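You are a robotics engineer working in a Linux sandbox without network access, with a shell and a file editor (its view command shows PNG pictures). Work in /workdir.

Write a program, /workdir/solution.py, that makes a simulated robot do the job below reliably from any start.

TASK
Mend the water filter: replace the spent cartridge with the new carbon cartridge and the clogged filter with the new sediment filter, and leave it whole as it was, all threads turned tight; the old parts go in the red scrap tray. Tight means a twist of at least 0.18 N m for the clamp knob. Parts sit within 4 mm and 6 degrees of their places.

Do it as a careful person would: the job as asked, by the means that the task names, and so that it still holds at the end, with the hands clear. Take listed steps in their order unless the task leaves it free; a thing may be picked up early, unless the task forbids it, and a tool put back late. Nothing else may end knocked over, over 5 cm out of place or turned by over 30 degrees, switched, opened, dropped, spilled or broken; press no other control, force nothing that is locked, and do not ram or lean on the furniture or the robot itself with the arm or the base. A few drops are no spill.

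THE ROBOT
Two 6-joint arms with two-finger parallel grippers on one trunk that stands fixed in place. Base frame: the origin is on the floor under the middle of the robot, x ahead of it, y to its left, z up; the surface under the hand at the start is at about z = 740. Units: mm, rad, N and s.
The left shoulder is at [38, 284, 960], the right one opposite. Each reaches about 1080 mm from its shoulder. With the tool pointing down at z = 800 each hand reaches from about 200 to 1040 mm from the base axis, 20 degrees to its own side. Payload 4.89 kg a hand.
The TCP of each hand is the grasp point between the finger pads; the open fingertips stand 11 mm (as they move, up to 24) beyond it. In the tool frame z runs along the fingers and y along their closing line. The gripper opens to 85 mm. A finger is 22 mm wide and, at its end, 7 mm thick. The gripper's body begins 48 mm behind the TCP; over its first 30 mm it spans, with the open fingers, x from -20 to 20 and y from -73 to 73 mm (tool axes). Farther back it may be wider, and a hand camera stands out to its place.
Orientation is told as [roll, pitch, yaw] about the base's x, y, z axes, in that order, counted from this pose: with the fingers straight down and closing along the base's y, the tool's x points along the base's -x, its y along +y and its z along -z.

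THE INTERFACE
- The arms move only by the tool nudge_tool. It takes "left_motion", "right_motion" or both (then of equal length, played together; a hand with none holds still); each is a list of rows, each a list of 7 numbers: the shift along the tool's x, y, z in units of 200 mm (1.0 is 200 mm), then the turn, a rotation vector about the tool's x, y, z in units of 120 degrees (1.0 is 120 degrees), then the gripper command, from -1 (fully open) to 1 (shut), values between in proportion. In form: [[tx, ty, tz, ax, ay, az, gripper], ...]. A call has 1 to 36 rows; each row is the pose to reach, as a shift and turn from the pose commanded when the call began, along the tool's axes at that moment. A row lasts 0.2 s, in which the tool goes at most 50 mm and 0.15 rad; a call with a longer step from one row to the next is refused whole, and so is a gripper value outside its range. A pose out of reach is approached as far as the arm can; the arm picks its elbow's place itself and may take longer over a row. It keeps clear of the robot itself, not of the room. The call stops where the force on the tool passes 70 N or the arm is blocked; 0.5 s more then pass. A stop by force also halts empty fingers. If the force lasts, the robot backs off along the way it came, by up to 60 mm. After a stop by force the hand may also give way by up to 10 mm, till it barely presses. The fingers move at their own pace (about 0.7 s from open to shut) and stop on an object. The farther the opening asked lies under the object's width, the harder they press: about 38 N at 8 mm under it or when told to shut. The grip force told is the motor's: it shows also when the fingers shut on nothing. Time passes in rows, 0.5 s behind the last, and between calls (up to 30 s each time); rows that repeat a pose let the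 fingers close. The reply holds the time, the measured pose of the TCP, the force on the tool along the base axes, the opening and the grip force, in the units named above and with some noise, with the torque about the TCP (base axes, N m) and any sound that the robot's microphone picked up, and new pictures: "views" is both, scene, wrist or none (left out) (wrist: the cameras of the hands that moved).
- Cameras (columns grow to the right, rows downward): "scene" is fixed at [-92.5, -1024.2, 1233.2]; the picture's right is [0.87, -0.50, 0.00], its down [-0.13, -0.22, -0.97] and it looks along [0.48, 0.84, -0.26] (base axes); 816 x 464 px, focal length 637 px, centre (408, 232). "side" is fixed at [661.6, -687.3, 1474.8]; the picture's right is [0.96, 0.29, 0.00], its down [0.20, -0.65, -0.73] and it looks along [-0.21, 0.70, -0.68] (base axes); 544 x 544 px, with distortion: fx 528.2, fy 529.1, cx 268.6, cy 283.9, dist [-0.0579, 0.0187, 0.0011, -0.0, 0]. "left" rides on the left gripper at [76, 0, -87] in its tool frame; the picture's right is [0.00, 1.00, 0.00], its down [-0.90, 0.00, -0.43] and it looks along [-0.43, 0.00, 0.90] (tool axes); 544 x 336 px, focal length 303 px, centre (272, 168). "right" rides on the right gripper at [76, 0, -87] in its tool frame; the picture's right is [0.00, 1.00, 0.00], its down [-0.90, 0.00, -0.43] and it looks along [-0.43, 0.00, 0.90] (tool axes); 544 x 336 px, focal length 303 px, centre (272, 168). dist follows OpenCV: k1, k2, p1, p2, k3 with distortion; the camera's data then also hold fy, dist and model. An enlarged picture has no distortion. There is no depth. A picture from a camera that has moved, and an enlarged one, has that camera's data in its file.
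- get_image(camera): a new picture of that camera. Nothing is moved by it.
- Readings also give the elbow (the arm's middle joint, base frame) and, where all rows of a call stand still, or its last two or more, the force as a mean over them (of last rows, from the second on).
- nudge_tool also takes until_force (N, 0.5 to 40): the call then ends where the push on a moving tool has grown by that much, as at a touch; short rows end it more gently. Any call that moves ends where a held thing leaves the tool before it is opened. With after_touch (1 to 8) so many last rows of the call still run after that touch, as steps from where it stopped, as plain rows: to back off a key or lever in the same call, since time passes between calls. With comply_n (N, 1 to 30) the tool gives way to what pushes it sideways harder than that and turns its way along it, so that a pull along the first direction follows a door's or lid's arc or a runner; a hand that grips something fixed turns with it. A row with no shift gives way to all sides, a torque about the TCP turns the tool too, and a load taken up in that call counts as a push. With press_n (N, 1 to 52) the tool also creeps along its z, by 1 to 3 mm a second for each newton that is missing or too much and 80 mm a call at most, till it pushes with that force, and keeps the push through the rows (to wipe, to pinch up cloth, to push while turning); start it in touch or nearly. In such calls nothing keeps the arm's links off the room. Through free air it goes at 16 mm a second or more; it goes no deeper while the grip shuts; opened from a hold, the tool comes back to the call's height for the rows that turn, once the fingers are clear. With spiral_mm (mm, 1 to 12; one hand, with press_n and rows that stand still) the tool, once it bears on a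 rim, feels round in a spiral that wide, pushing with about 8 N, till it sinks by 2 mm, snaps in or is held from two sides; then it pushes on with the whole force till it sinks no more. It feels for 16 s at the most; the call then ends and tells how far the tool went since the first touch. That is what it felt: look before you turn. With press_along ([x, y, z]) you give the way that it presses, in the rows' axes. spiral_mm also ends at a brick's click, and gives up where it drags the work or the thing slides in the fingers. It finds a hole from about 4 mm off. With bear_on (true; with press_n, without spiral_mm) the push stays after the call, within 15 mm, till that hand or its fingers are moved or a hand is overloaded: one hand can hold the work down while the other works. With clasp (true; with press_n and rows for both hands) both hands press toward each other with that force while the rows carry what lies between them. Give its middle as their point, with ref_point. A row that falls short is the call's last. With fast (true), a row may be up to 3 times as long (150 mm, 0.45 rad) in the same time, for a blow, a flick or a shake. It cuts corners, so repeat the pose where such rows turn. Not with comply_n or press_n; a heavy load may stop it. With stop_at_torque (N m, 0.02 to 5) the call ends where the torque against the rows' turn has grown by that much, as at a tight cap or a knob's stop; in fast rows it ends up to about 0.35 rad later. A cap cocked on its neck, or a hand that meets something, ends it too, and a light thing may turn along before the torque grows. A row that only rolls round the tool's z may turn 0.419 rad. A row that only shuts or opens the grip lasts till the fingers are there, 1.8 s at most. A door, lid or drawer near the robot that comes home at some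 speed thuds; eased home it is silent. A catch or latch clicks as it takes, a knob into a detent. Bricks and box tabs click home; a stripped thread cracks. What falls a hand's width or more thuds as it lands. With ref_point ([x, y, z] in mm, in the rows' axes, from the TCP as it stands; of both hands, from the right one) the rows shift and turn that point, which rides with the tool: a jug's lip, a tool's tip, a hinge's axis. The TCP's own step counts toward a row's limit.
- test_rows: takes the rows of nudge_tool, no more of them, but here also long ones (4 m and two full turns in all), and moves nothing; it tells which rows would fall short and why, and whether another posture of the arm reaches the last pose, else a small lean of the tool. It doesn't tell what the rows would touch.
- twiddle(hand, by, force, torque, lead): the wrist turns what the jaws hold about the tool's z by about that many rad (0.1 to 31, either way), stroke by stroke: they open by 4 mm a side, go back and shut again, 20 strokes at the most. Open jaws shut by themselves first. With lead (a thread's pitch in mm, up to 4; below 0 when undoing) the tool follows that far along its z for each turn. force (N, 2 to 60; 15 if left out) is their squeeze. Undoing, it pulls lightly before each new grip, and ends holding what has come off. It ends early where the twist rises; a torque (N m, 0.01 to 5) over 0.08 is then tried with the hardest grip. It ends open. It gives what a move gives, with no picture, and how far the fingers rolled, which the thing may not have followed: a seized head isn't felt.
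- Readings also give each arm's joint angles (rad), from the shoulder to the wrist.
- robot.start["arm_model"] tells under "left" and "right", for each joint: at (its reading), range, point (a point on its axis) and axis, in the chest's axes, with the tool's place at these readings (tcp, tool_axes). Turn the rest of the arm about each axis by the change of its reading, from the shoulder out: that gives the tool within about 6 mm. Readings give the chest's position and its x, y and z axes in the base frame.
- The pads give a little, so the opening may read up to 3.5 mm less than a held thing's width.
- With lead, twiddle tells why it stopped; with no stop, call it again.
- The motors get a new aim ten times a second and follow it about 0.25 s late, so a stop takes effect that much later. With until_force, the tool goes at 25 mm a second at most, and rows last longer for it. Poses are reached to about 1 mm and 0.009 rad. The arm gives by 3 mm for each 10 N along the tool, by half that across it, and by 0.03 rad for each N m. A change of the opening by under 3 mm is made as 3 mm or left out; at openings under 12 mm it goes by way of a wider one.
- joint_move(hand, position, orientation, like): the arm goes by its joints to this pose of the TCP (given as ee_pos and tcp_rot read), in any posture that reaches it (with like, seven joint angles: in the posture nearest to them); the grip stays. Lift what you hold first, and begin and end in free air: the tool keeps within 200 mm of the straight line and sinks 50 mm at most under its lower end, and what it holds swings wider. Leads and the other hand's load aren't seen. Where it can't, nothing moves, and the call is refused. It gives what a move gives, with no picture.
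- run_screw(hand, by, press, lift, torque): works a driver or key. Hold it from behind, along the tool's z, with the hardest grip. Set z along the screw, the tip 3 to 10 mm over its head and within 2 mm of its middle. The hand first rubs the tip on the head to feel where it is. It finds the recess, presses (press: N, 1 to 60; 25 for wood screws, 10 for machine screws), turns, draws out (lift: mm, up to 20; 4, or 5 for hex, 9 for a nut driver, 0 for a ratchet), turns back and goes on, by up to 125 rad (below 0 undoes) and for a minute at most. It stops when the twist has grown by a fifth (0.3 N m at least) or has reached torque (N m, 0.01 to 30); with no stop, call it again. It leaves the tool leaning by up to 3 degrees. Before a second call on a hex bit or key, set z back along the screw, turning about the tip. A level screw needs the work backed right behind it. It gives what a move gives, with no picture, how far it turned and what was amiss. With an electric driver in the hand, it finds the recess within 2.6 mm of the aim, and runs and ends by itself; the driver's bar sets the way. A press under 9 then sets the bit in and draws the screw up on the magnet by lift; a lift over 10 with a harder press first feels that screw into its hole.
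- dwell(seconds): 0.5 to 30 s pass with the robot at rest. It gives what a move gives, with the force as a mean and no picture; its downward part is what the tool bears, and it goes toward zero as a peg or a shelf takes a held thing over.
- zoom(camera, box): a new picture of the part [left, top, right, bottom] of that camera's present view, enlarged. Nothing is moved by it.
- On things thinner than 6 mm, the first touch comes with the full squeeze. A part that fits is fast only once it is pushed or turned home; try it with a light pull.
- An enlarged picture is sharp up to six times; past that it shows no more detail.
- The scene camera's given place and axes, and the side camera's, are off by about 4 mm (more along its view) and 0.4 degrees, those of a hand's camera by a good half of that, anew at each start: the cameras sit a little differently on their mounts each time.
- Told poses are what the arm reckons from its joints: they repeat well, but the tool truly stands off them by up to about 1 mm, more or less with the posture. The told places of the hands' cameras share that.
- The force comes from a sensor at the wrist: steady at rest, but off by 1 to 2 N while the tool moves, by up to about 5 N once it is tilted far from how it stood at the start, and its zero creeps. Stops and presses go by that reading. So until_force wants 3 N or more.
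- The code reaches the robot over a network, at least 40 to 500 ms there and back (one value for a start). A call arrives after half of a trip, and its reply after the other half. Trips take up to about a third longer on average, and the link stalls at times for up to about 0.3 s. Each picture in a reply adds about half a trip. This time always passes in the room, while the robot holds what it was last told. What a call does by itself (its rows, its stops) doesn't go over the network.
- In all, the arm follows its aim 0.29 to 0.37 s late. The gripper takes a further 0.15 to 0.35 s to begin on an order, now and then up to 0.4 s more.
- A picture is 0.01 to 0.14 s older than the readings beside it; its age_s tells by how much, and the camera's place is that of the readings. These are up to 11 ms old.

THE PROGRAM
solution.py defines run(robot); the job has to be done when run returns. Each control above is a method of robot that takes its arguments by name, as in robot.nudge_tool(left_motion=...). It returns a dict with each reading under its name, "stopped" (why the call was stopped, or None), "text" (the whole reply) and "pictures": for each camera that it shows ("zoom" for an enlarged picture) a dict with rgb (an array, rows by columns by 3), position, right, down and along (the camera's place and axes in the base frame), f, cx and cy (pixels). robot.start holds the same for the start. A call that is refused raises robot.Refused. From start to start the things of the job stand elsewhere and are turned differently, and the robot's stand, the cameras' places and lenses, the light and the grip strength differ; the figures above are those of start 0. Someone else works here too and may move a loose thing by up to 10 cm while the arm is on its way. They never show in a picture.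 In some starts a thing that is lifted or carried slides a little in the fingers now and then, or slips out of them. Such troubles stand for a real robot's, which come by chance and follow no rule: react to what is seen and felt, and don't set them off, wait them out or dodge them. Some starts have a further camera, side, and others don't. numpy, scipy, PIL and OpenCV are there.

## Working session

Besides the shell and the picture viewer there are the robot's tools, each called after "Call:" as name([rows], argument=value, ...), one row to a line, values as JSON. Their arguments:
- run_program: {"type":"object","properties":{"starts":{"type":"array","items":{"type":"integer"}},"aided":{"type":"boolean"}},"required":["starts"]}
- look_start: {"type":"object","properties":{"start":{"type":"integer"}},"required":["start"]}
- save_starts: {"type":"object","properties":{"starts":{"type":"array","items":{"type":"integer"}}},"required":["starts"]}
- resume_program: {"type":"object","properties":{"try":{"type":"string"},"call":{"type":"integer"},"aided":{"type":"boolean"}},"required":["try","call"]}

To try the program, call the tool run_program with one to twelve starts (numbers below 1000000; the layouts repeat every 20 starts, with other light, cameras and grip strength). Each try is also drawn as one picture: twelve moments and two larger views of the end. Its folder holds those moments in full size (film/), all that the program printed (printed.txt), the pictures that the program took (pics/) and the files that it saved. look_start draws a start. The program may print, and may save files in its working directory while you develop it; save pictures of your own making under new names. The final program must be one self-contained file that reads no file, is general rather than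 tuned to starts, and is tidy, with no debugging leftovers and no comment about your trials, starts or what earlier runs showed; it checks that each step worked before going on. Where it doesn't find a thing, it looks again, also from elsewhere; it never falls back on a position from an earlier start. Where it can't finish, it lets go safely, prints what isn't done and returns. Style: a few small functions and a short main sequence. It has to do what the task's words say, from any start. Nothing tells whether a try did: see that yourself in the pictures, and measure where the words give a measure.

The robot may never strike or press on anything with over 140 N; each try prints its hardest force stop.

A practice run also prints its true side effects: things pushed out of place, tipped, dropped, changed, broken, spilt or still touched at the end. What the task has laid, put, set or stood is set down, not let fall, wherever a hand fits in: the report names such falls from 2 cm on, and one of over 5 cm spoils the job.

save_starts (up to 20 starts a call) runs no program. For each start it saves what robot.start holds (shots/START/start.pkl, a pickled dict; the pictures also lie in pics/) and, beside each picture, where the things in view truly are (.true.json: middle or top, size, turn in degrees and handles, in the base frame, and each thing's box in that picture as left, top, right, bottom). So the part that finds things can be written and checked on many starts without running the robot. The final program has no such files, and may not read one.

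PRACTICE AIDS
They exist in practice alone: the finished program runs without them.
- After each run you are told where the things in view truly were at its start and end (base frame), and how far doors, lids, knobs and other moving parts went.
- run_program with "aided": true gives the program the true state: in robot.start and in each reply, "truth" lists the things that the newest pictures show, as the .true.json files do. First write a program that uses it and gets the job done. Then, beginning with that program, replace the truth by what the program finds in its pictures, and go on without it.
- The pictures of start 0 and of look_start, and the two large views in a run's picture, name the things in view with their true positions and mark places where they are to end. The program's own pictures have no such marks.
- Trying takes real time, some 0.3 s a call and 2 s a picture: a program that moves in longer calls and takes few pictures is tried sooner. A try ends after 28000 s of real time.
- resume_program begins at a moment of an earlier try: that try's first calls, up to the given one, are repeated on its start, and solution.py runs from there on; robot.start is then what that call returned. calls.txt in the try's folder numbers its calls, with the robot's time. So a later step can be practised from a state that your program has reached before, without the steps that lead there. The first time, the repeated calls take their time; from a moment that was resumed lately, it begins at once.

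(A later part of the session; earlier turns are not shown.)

View /workdir/v.png

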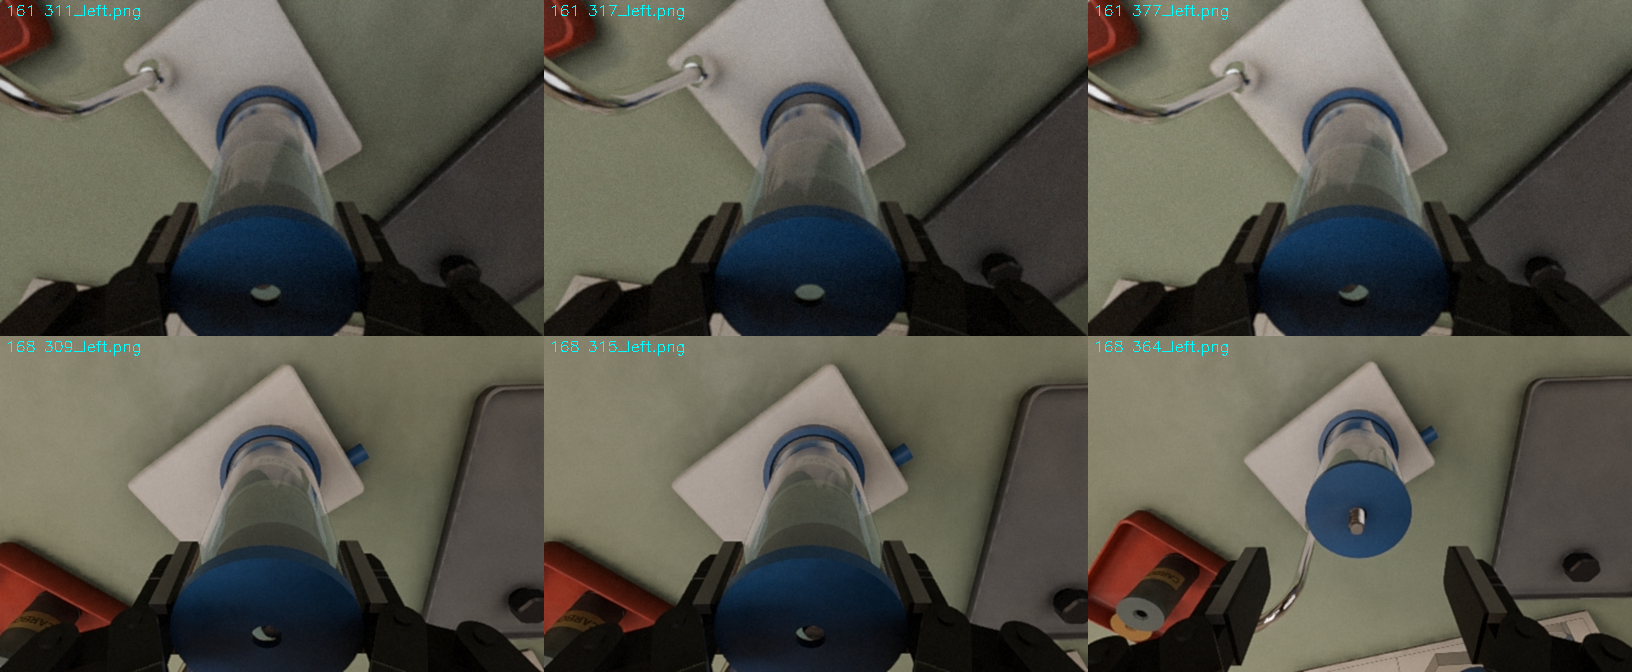

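Call:
run_program(starts=[170,171,172,173,174,175,176,177,178,179,180,181], aided=false)

```text
start 170: the program ran to its end; ended at 824 s after 321 calls; force stops 0; side effects: none; picture: runs/043_start170/film.png
truly, at the start (base frame, mm): water filter middle [695.0, -44.0, 827.0], turned -128.0 degrees; carbon cartridge middle [586.0, 172.0, 781.0], turned -101.0 degrees; sediment filter middle [602.0, 260.0, 765.0], turned -101.0 degrees; clear housing middle [715.0, -18.0, 834.0], turned -128.0 degrees; clamp knob middle [715.0, -18.0, 909.0], turned -128.0 degrees; spent cartridge middle [715.0, -18.0, 807.0], turned -128.0 degrees; clogged filter middle [715.0, -18.0, 866.0], turned -128.0 degrees; filter scrap top [627.0, -281.0, 744.0], turned -90.0 degrees; red scrap tray middle [627.0, -281.0, 755.0], turned -90.0 degrees; grey tray middle [673.0, 201.0, 747.0], turned -101.0 degrees
truly, at the end (base frame, mm): water filter middle [695.0, -44.0, 827.0], turned -128.0 degrees; carbon cartridge middle [715.0, -19.0, 807.0], turned -153.0 degrees; sediment filter middle [714.0, -19.0, 866.0], turned -117.0 degrees; clear housing middle [715.0, -18.0, 834.0], turned 170.0 degrees; clamp knob middle [715.0, -18.0, 909.0], turned -154.0 degrees; spent cartridge middle [626.0, -247.0, 781.0], turned -30.0 degrees; clogged filter middle [625.0, -319.0, 765.0], turned -78.0 degrees; filter scrap top [627.0, -281.0, 744.0], turned -90.0 degrees
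The filter is mended.

start 171: the program ran to its end; ended at 861 s after 341 calls; force stops 0; side effects: none; picture: runs/043_start171/film.png
truly, at the start (base frame, mm): water filter middle [591.0, -25.0, 827.0], turned -66.0 degrees; carbon cartridge middle [520.0, 185.0, 781.0], turned -90.0 degrees; sediment filter middle [520.0, 275.0, 765.0], turned -90.0 degrees; clear housing middle [578.0, 5.0, 834.0], turned -66.0 degrees; clamp knob middle [578.0, 5.0, 909.0], turned -66.0 degrees; spent cartridge middle [578.0, 5.0, 807.0], turned -66.0 degrees; clogged filter middle [578.0, 5.0, 866.0], turned -66.0 degrees; filter scrap top [632.0, -308.0, 744.0], turned -115.0 degrees; grey tray middle [600.0, 229.0, 747.0], turned -90.0 degrees; red scrap tray middle [632.0, -308.0, 755.0], turned -115.0 degrees
truly, at the end (base frame, mm): water filter middle [591.0, -25.0, 827.0], turned -66.0 degrees; carbon cartridge middle [578.0, 5.0, 807.0], turned -139.0 degrees; sediment filter middle [578.0, 5.0, 866.0], turned -117.0 degrees; clear housing middle [578.0, 4.0, 834.0], turned -62.0 degrees; clamp knob middle [578.0, 5.0, 909.0], turned -97.0 degrees; spent cartridge middle [648.0, -272.0, 781.0], turned -40.0 degrees; clogged filter middle [617.0, -338.0, 765.0], turned -36.0 degrees; filter scrap top [632.0, -308.0, 744.0], turned -115.0 degrees
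The filter is mended.

start 172: the program ran to its end; ended at 836 s after 316 calls; force stops 0; side effects: none; picture: runs/043_start172/film.png
truly, at the start (base frame, mm): water filter middle [568.0, -52.0, 827.0], turned -107.0 degrees; carbon cartridge middle [529.0, 218.0, 781.0], turned -109.0 degrees; sediment filter middle [559.0, 302.0, 765.0], turned -109.0 degrees; clear housing middle [577.0, -21.0, 834.0], turned -107.0 degrees; clamp knob middle [577.0, -21.0, 909.0], turned -107.0 degrees; spent cartridge middle [577.0, -21.0, 807.0], turned -107.0 degrees; clogged filter middle [577.0, -21.0, 866.0], turned -107.0 degrees; filter scrap top [600.0, -301.0, 744.0], turned -69.0 degrees; red scrap tray middle [600.0, -301.0, 755.0], turned -69.0 degrees; grey tray middle [619.0, 233.0, 747.0], turned -109.0 degrees
truly, at the end (base frame, mm): water filter middle [568.0, -52.0, 827.0], turned -107.0 degrees; carbon cartridge middle [577.0, -21.0, 807.0], turned -138.0 degrees; sediment filter middle [576.0, -20.0, 866.0], turned -130.0 degrees; clear housing middle [576.0, -20.0, 834.0], turned -106.0 degrees; clamp knob middle [577.0, -21.0, 909.0], turned -157.0 degrees; spent cartridge middle [584.0, -267.0, 781.0], turned -135.0 degrees; clogged filter middle [611.0, -334.0, 765.0], turned 165.0 degrees; filter scrap top [600.0, -301.0, 744.0], turned -69.0 degrees
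The filter is mended.

start 173: the program ran to its end; ended at 869 s after 338 calls; force stops 0; side effects: none; picture: runs/043_start173/film.png
truly, at the start (base frame, mm): water filter middle [693.0, 19.0, 827.0], turned -62.0 degrees; carbon cartridge middle [563.0, 207.0, 781.0], turned -91.0 degrees; sediment filter middle [565.0, 297.0, 765.0], turned -91.0 degrees; clear housing middle [678.0, 48.0, 834.0], turned -62.0 degrees; clamp knob middle [678.0, 48.0, 909.0], turned -62.0 degrees; spent cartridge middle [678.0, 48.0, 807.0], turned -62.0 degrees; clogged filter middle [678.0, 48.0, 866.0], turned -62.0 degrees; filter scrap top [653.0, -263.0, 744.0], turned -100.0 degrees; grey tray middle [644.0, 250.0, 747.0], turned -91.0 degrees; red scrap tray middle [653.0, -263.0, 755.0], turned -100.0 degrees
truly, at the end (base frame, mm): water filter middle [693.0, 19.0, 827.0], turned -63.0 degrees; carbon cartridge middle [678.0, 48.0, 807.0], turned -138.0 degrees; sediment filter middle [677.0, 47.0, 866.0], turned -34.0 degrees; clear housing middle [678.0, 49.0, 834.0], turned -52.0 degrees; clamp knob middle [678.0, 48.0, 909.0], turned -113.0 degrees; spent cartridge middle [658.0, -226.0, 781.0], turned -18.0 degrees; clogged filter middle [646.0, -297.0, 765.0], turned -18.0 degrees; filter scrap top [653.0, -263.0, 744.0], turned -100.0 degrees
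The filter is mended.

start 174: the program ran to its end; ended at 851 s after 355 calls; force stops 0; side effects: none; picture: runs/043_start174/film.png
truly, at the start (base frame, mm): water filter middle [702.0, -20.0, 827.0], turned -136.0 degrees; carbon cartridge middle [549.0, 215.0, 781.0], turned -84.0 degrees; sediment filter middle [539.0, 304.0, 765.0], turned -84.0 degrees; clear housing middle [725.0, 2.0, 834.0], turned -136.0 degrees; clamp knob middle [725.0, 2.0, 909.0], turned -136.0 degrees; spent cartridge middle [725.0, 2.0, 807.0], turned -136.0 degrees; clogged filter middle [725.0, 2.0, 866.0], turned -136.0 degrees; filter scrap top [641.0, -261.0, 744.0], turned -94.0 degrees; grey tray middle [624.0, 268.0, 747.0], turned -84.0 degrees; red scrap tray middle [641.0, -261.0, 755.0], turned -94.0 degrees
truly, at the end (base frame, mm): water filter middle [701.0, -19.0, 827.0], turned -135.0 degrees; carbon cartridge middle [724.0, 4.0, 807.0], turned -163.0 degrees; sediment filter middle [723.0, 4.0, 866.0], turned -60.0 degrees; clear housing middle [724.0, 3.0, 834.0], turned -134.0 degrees; clamp knob middle [724.0, 4.0, 909.0], turned -154.0 degrees; spent cartridge middle [643.0, -224.0, 781.0], turned -33.0 degrees; clogged filter middle [637.0, -295.0, 765.0], turned -89.0 degrees; filter scrap top [641.0, -261.0, 744.0], turned -94.0 degrees
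The filter is mended.

start 175: the program ran to its end; ended at 910 s after 366 calls; force stops 0; side effects: none; picture: runs/043_start175/film.png
truly, at the start (base frame, mm): water filter middle [526.0, 4.0, 827.0], turned -79.0 degrees; carbon cartridge middle [488.0, 222.0, 781.0], turned -83.0 degrees; sediment filter middle [478.0, 311.0, 765.0], turned -83.0 degrees; clear housing middle [519.0, 36.0, 834.0], turned -79.0 degrees; clamp knob middle [519.0, 36.0, 909.0], turned -79.0 degrees; spent cartridge middle [519.0, 36.0, 807.0], turned -79.0 degrees; clogged filter middle [519.0, 36.0, 866.0], turned -79.0 degrees; filter scrap top [544.0, -224.0, 744.0], turned -102.0 degrees; grey tray middle [563.0, 276.0, 747.0], turned -83.0 degrees; red scrap tray middle [544.0, -224.0, 755.0], turned -102.0 degrees
truly, at the end (base frame, mm): water filter middle [526.0, 4.0, 827.0], turned -79.0 degrees; carbon cartridge middle [518.0, 36.0, 807.0], turned -140.0 degrees; sediment filter middle [518.0, 36.0, 866.0], turned -82.0 degrees; clear housing middle [519.0, 35.0, 834.0], turned -70.0 degrees; clamp knob middle [519.0, 36.0, 909.0], turned -98.0 degrees; spent cartridge middle [552.0, -187.0, 781.0], turned -37.0 degrees; clogged filter middle [535.0, -258.0, 765.0], turned -27.0 degrees; filter scrap top [544.0, -224.0, 744.0], turned -102.0 degrees
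The filter is mended.

start 176: the program ran to its end; ended at 976 s after 351 calls; force stops 0; side effects: none; picture: runs/043_start176/film.png
truly, at the start (base frame, mm): water filter middle [587.0, 26.0, 827.0], turned -119.0 degrees; carbon cartridge middle [544.0, 253.0, 781.0], turned -101.0 degrees; sediment filter middle [561.0, 342.0, 765.0], turned -101.0 degrees; clear housing middle [602.0, 55.0, 834.0], turned -119.0 degrees; clamp knob middle [602.0, 55.0, 909.0], turned -119.0 degrees; spent cartridge middle [602.0, 55.0, 807.0], turned -119.0 degrees; clogged filter middle [602.0, 55.0, 866.0], turned -119.0 degrees; filter scrap top [602.0, -243.0, 744.0], turned -117.0 degrees; red scrap tray middle [602.0, -243.0, 755.0], turned -117.0 degrees; grey tray middle [631.0, 283.0, 747.0], turned -101.0 degrees
truly, at the end (base frame, mm): water filter middle [587.0, 26.0, 827.0], turned -119.0 degrees; carbon cartridge middle [603.0, 56.0, 807.0], turned -143.0 degrees; sediment filter middle [602.0, 56.0, 866.0], turned -153.0 degrees; clear housing middle [602.0, 56.0, 834.0], turned -114.0 degrees; clamp knob middle [602.0, 55.0, 909.0], turned -96.0 degrees; spent cartridge middle [618.0, -212.0, 781.0], turned -55.0 degrees; clogged filter middle [585.0, -277.0, 765.0], turned -101.0 degrees; filter scrap top [602.0, -243.0, 744.0], turned -117.0 degrees
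The filter is mended.

start 177: the program ran to its end; ended at 967 s after 344 calls; force stops 0; side effects: none; picture: runs/043_start177/film.png
truly, at the start (base frame, mm): water filter middle [757.0, 35.0, 827.0], turned -120.0 degrees; carbon cartridge middle [609.0, 266.0, 781.0], turned -92.0 degrees; sediment filter middle [612.0, 356.0, 765.0], turned -92.0 degrees; clear housing middle [774.0, 63.0, 834.0], turned -120.0 degrees; clamp knob middle [774.0, 63.0, 909.0], turned -120.0 degrees; spent cartridge middle [774.0, 63.0, 807.0], turned -120.0 degrees; clogged filter middle [774.0, 63.0, 866.0], turned -120.0 degrees; filter scrap top [678.0, -245.0, 744.0], turned -99.0 degrees; grey tray middle [691.0, 308.0, 747.0], turned -92.0 degrees; red scrap tray middle [678.0, -245.0, 755.0], turned -99.0 degrees
truly, at the end (base frame, mm): water filter middle [757.0, 35.0, 827.0], turned -120.0 degrees; carbon cartridge middle [775.0, 62.0, 807.0], turned -154.0 degrees; sediment filter middle [774.0, 62.0, 866.0], turned -114.0 degrees; clear housing middle [773.0, 63.0, 834.0], turned -114.0 degrees; clamp knob middle [774.0, 63.0, 909.0], turned -155.0 degrees; spent cartridge middle [683.0, -213.0, 781.0], turned -36.0 degrees; clogged filter middle [672.0, -284.0, 765.0], turned -77.0 degrees; filter scrap top [678.0, -245.0, 744.0], turned -99.0 degrees
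The filter is mended.

start 178: the program ran to its end; ended at 851 s after 361 calls; force stops 0; side effects: none; picture: runs/043_start178/film.png
truly, at the start (base frame, mm): water filter middle [646.0, -24.0, 827.0], turned -22.0 degrees; carbon cartridge middle [585.0, 145.0, 781.0], turned -93.0 degrees; sediment filter middle [589.0, 235.0, 765.0], turned -93.0 degrees; clear housing middle [616.0, -12.0, 834.0], turned -22.0 degrees; clamp knob middle [616.0, -12.0, 909.0], turned -22.0 degrees; spent cartridge middle [616.0, -12.0, 807.0], turned -22.0 degrees; clogged filter middle [616.0, -12.0, 866.0], turned -22.0 degrees; filter scrap top [579.0, -236.0, 744.0], turned -98.0 degrees; grey tray middle [667.0, 187.0, 747.0], turned -93.0 degrees; red scrap tray middle [579.0, -236.0, 755.0], turned -98.0 degrees
truly, at the end (base frame, mm): water filter middle [641.0, -25.0, 827.0], turned -26.0 degrees; carbon cartridge middle [610.0, -10.0, 807.0], turned -137.0 degrees; sediment filter middle [611.0, -10.0, 866.0], turned -119.0 degrees; clear housing middle [612.0, -11.0, 834.0], turned -24.0 degrees; clamp knob middle [612.0, -11.0, 909.0], turned -36.0 degrees; spent cartridge middle [580.0, -201.0, 781.0], turned 16.0 degrees; clogged filter middle [571.0, -272.0, 765.0], turned 21.0 degrees; filter scrap top [579.0, -236.0, 744.0], turned -98.0 degrees
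The filter is mended.

start 179: the program ran to its end; ended at 913 s after 372 calls; force stops 0; side effects: none; picture: runs/043_start179/film.png
truly, at the start (base frame, mm): water filter middle [628.0, -44.0, 827.0], turned -66.0 degrees; carbon cartridge middle [587.0, 227.0, 781.0], turned -100.0 degrees; sediment filter middle [603.0, 316.0, 765.0], turned -100.0 degrees; clear housing middle [615.0, -15.0, 834.0], turned -66.0 degrees; clamp knob middle [615.0, -15.0, 909.0], turned -66.0 degrees; spent cartridge middle [615.0, -15.0, 807.0], turned -66.0 degrees; clogged filter middle [615.0, -15.0, 866.0], turned -66.0 degrees; filter scrap top [669.0, -310.0, 744.0], turned -57.0 degrees; grey tray middle [674.0, 258.0, 747.0], turned -100.0 degrees; red scrap tray middle [669.0, -310.0, 755.0], turned -57.0 degrees
truly, at the end (base frame, mm): water filter middle [628.0, -44.0, 827.0], turned -66.0 degrees; carbon cartridge middle [615.0, -15.0, 807.0], turned -147.0 degrees; sediment filter middle [615.0, -16.0, 866.0], turned -115.0 degrees; clear housing middle [614.0, -14.0, 834.0], turned -59.0 degrees; clamp knob middle [615.0, -15.0, 909.0], turned -156.0 degrees; spent cartridge middle [647.0, -279.0, 781.0], turned -120.0 degrees; clogged filter middle [686.0, -340.0, 765.0], turned -118.0 degrees; filter scrap top [669.0, -310.0, 744.0], turned -57.0 degrees
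The filter is mended.

start 180: the program ran to its end; ended at 866 s after 319 calls; force stops 0; side effects: none; picture: runs/043_start180/film.png
truly, at the start (base frame, mm): water filter middle [560.0, -8.0, 827.0], turned -76.0 degrees; carbon cartridge middle [549.0, 224.0, 781.0], turned -80.0 degrees; sediment filter middle [533.0, 313.0, 765.0], turned -80.0 degrees; clear housing middle [553.0, 24.0, 834.0], turned -76.0 degrees; clamp knob middle [553.0, 24.0, 909.0], turned -76.0 degrees; spent cartridge middle [553.0, 24.0, 807.0], turned -76.0 degrees; clogged filter middle [553.0, 24.0, 866.0], turned -76.0 degrees; filter scrap top [490.0, -242.0, 744.0], turned -68.0 degrees; grey tray middle [620.0, 283.0, 747.0], turned -80.0 degrees; red scrap tray middle [490.0, -242.0, 755.0], turned -68.0 degrees; leaflet middle [880.0, 35.0, 873.0], turned -90.0 degrees
truly, at the end (base frame, mm): water filter middle [560.0, -7.0, 827.0], turned -77.0 degrees; carbon cartridge middle [551.0, 25.0, 807.0], turned -141.0 degrees; sediment filter middle [552.0, 25.0, 866.0], turned -88.0 degrees; clear housing middle [552.0, 24.0, 834.0], turned -71.0 degrees; clamp knob middle [553.0, 24.0, 909.0], turned -96.0 degrees; spent cartridge middle [477.0, -206.0, 781.0], turned -131.0 degrees; clogged filter middle [504.0, -274.0, 765.0], turned -123.0 degrees; filter scrap top [490.0, -242.0, 744.0], turned -68.0 degrees; red scrap tray middle [490.0, -242.0, 755.0], turned -68.0 degrees
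The filter is mended.

start 181: the program ran to its end; ended at 915 s after 312 calls; force stops 0; side effects: none; picture: runs/043_start181/film.png
truly, at the start (base frame, mm): water filter middle [598.0, -40.0, 827.0], turned -134.0 degrees; carbon cartridge middle [567.0, 223.0, 781.0], turned -115.0 degrees; sediment filter middle [605.0, 304.0, 765.0], turned -115.0 degrees; clear housing middle [621.0, -16.0, 834.0], turned -134.0 degrees; clamp knob middle [621.0, -16.0, 909.0], turned -134.0 degrees; spent cartridge middle [621.0, -16.0, 807.0], turned -134.0 degrees; clogged filter middle [621.0, -16.0, 866.0], turned -134.0 degrees; filter scrap top [572.0, -288.0, 744.0], turned -57.0 degrees; grey tray middle [658.0, 230.0, 747.0], turned -115.0 degrees; red scrap tray middle [572.0, -288.0, 755.0], turned -57.0 degrees
truly, at the end (base frame, mm): water filter middle [598.0, -40.0, 827.0], turned -134.0 degrees; carbon cartridge middle [621.0, -15.0, 807.0], turned -162.0 degrees; sediment filter middle [620.0, -15.0, 866.0], turned -121.0 degrees; clear housing middle [621.0, -15.0, 834.0], turned -132.0 degrees; clamp knob middle [621.0, -16.0, 909.0], turned -157.0 degrees; spent cartridge middle [552.0, -260.0, 781.0], turned -127.0 degrees; clogged filter middle [592.0, -320.0, 765.0], turned 177.0 degrees; filter scrap top [572.0, -288.0, 744.0], turned -57.0 degrees
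The filter is mended.
```

```bash
cd /workdir; cmp solution.py dev/main.py && cmp solution.py runs/043_start181/solution.py && echo same; for s in 171 173 174 175 176 177 178 179; do echo "== $s"; python3 - <<EOF
L=[l.split() for l in open('runs/043_start$s/calls.txt')]
out=[];n=0
for l in L:
    if l[3]=='nudge_tool': n+=1
    else:
        out.append((str(n) if n else '')+('i' if l[3]=='get_image' else 'T')+('[%s]'%l[0] if n>=6 else ''));n=0
print(' '.join(out[27:]))
EOF
done; cat runs/043_start178/printed.txt
```

```text
same
== 171
1i 1i 8T[67] T T T 3i 2i 8i[86] 3i 9i[100] 2i 8i[112] 4i 11i[129] 2i 8i[141] 3i 14i[160] 2i 8i[172] 4i 7i[185] 4i 1i 2i 6i[202] 5i 5i 13i[228] 3i 6i[239] 4i 1i 2i 12i[262] 3i 7i[274] 4i 1i 2i 14i[299] 3i 7i[311] 4i 1i 2i 8T[330] T T 7i[340]
== 173
1i 1i 4T T T 3i 2i 8i[81] 3i 14i[100] 2i 8i[112] 4i 12i[130] 2i 8i[142] 3i 14i[161] 2i 8i[173] 4i 7i[186] 4i 1i 2i 14i[211] 3i 6i[222] 4i 1i 2i 12i[245] 3i 7i[257] 4i 1i 2i 14i[282] 3i 9i[296] 4i 1i 2i 6i[313] 5i 7T[327] T T 7i[337]
== 174
1i 1i 8T[67] T T 3i 2i 8i[85] 3i 14i[104] 2i 8i[116] 4i 11i[133] 2i 8i[145] 3i 14i[164] 2i 8i[176] 4i 2i 4i 1i 2i 14i[209] 3i 7i[221] 1i 1i 1i 1i 2i 3i 4i 1i 2i 6i[253] 11i[265] 3i 6i[276] 4i 1i 2i 14i[301] 3i 6i[312] 4i 1i 2i 6i[329] 5i 7T[343] T T 8i[354]
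== 175
1i 1i 8T[67] T T 3i 2i 8i[85] 3i 14i[104] 2i 8i[116] 4i 9i[131] 2i 8i[143] 3i 13i[161] 2i 8i[173] 4i 7i[186] 4i 1i 2i 14i[211] 3i 6i[222] 4i 1i 2i 12i[245] 3i 6i[256] 4i 1i 2i 9i[276] 5i 5i 5i 5i 5i 5i 10i[323] 3i 8i[336] 4i 1i 2i 8T[355] T T 7i[365]
== 176
1i 1i 8T[67] T T T 3i 2i 8i[86] 3i 14i[105] 2i 8i[117] 4i 12i[135] 2i 8i[147] 3i 14i[166] 2i 8i[178] 4i 7i[191] 4i 1i 2i 14i[216] 3i 7i[228] 4i 1i 2i 12i[251] 3i 7i[263] 4i 1i 2i 14i[288] 3i 5i 7i[306] 1i 1i 1i 1i 2i 5i 4i 1i 2i 5T T T 8i[350]
== 177
1i 1i 1i 6T[67] T T 3i 2i 8i[85] 3i 14i[104] 2i 8i[116] 4i 12i[134] 2i 8i[146] 3i 13i[164] 2i 8i[176] 4i 7i[189] 4i 1i 2i 5i 5i 8i[220] 10i[231] 3i 9i[245] 4i 1i 2i 12i[268] 3i 3i 4i 1i 2i 14i[301] 3i 7i[313] 4i 1i 2i 8T[332] T T 8i[343]
== 178
1i 1i 8T[67] T T 3i 2i 8i[85] 3i 12i[102] 2i 8i[114] 4i 12i[132] 2i 8i[144] 3i 14i[163] 2i 8i[175] 4i 7i[188] 4i 1i 2i 14i[213] 3i 7i[225] 4i 1i 2i 3i 11i[251] 3i 7i[263] 4i 1i 2i 9i[283] 5i 5i 5i 5i 9i[317] 3i 3i 4i 1i 2i 6i[342] 7T[350] T T 7i[360]
== 179
1i 1i 1i 1i 1i 8T[73] T T 3i 2i 8i[91] 3i 14i[110] 2i 8i[122] 4i 12i[140] 2i 8i[152] 3i 14i[171] 2i 8i[183] 4i 6i[195] 4i 1i 2i 14i[220] 3i 3i 4i 1i 2i 10i[249] 3i 7i[261] 4i 1i 2i 14i[286] 3i 6i[297] 7i[305] 1i 1i 1i 1i 2i 7i[324] 4i 1i 2i 6i[341] 5i 5i 7T[361] T T 7i[371]
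The filter is mended.
```

View /workdir/runs/043_start178/film.png

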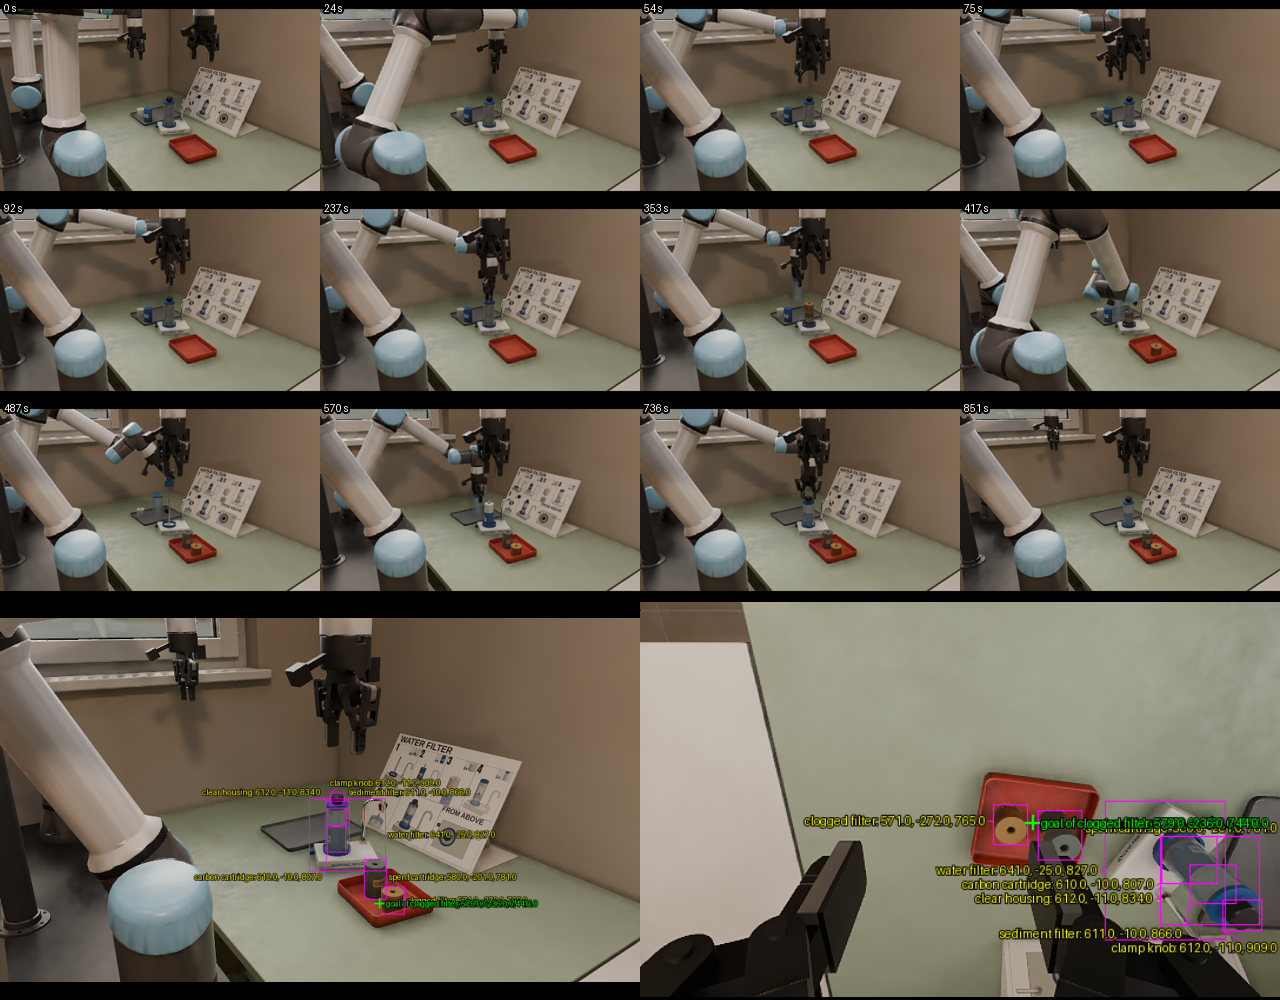

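```bash
cd /workdir; python3 - <<'EOF'
import cv2,glob,numpy as np
def grab(s,calls):
    L=[l.split() for l in open(f'/workdir/runs/043_start{s}/calls.txt')]
    shots=[int(l[0]) for l in L if l[3]=='get_image']
    f=sorted(p for p in glob.glob(f'/workdir/runs/043_start{s}/pics/*.png') if not p.split('/')[-1].startswith('000'))
    assert len(f)==len(shots),(len(f),len(shots))
    out=[]
    for c in calls:
        i=int(np.argmin([abs(k-c) for k in shots])); im=cv2.imread(f[i]); cv2.putText(im,f'{s} call {shots[i]}',(5,15),0,.55,(255,255,0),2); out.append(cv2.resize(im,None,fx=.8,fy=.8,interpolation=cv2.INTER_AREA))
    return np.hstack(out)
cv2.imwrite('/workdir/v.png',np.vstack([grab(174,[213,221,227,232]),grab(176,[292,298,306,317]),grab(179,[290,297,305,316])]))
EOF
```

```text
(no output)
```

View /workdir/v.png

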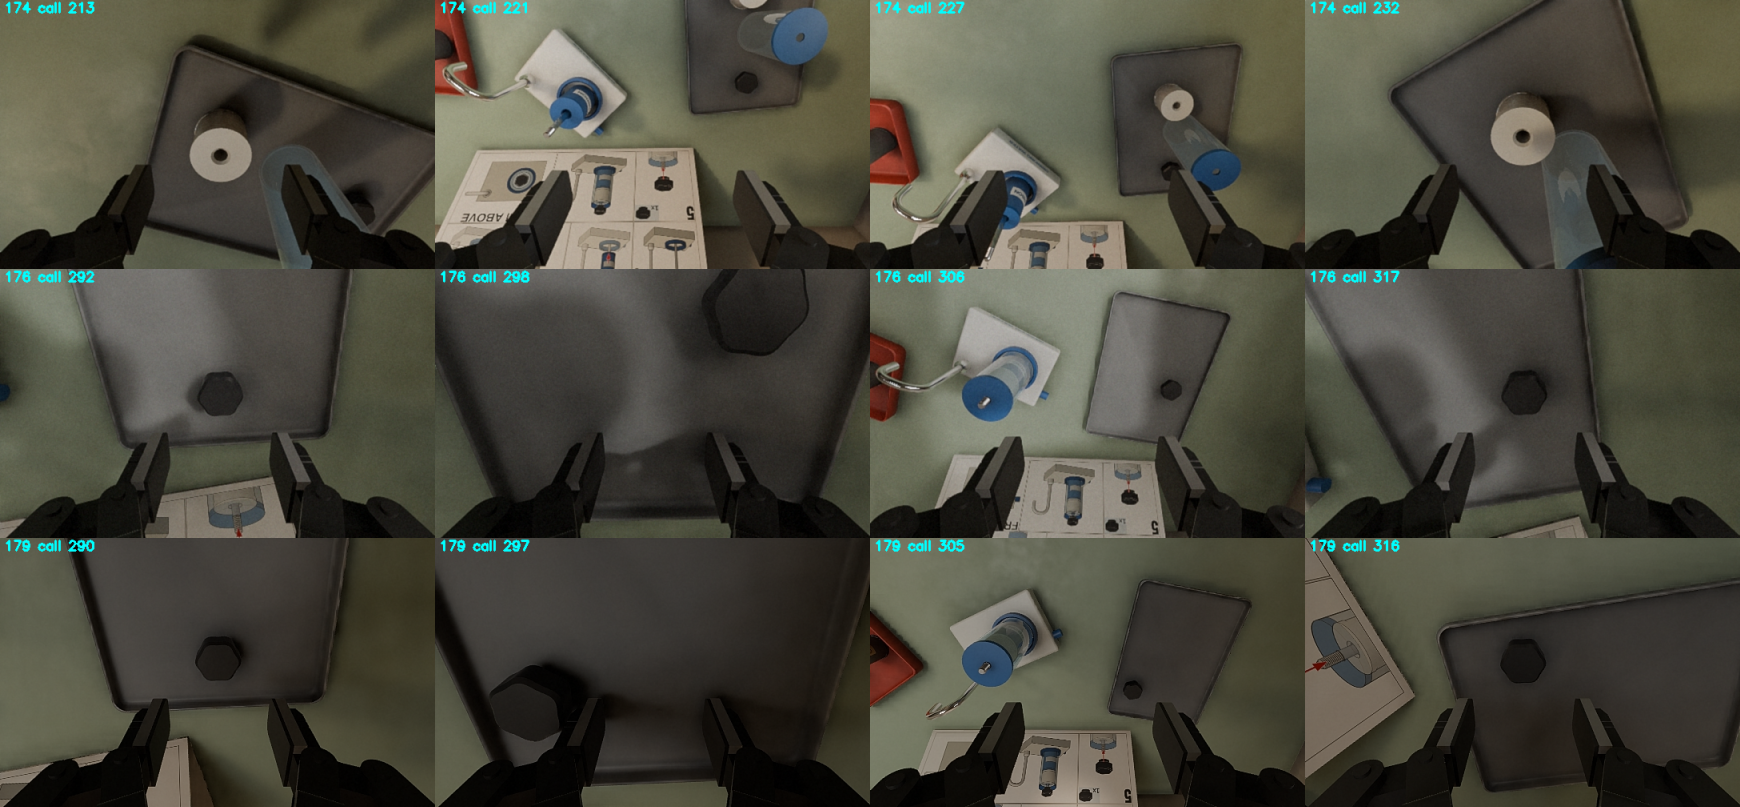

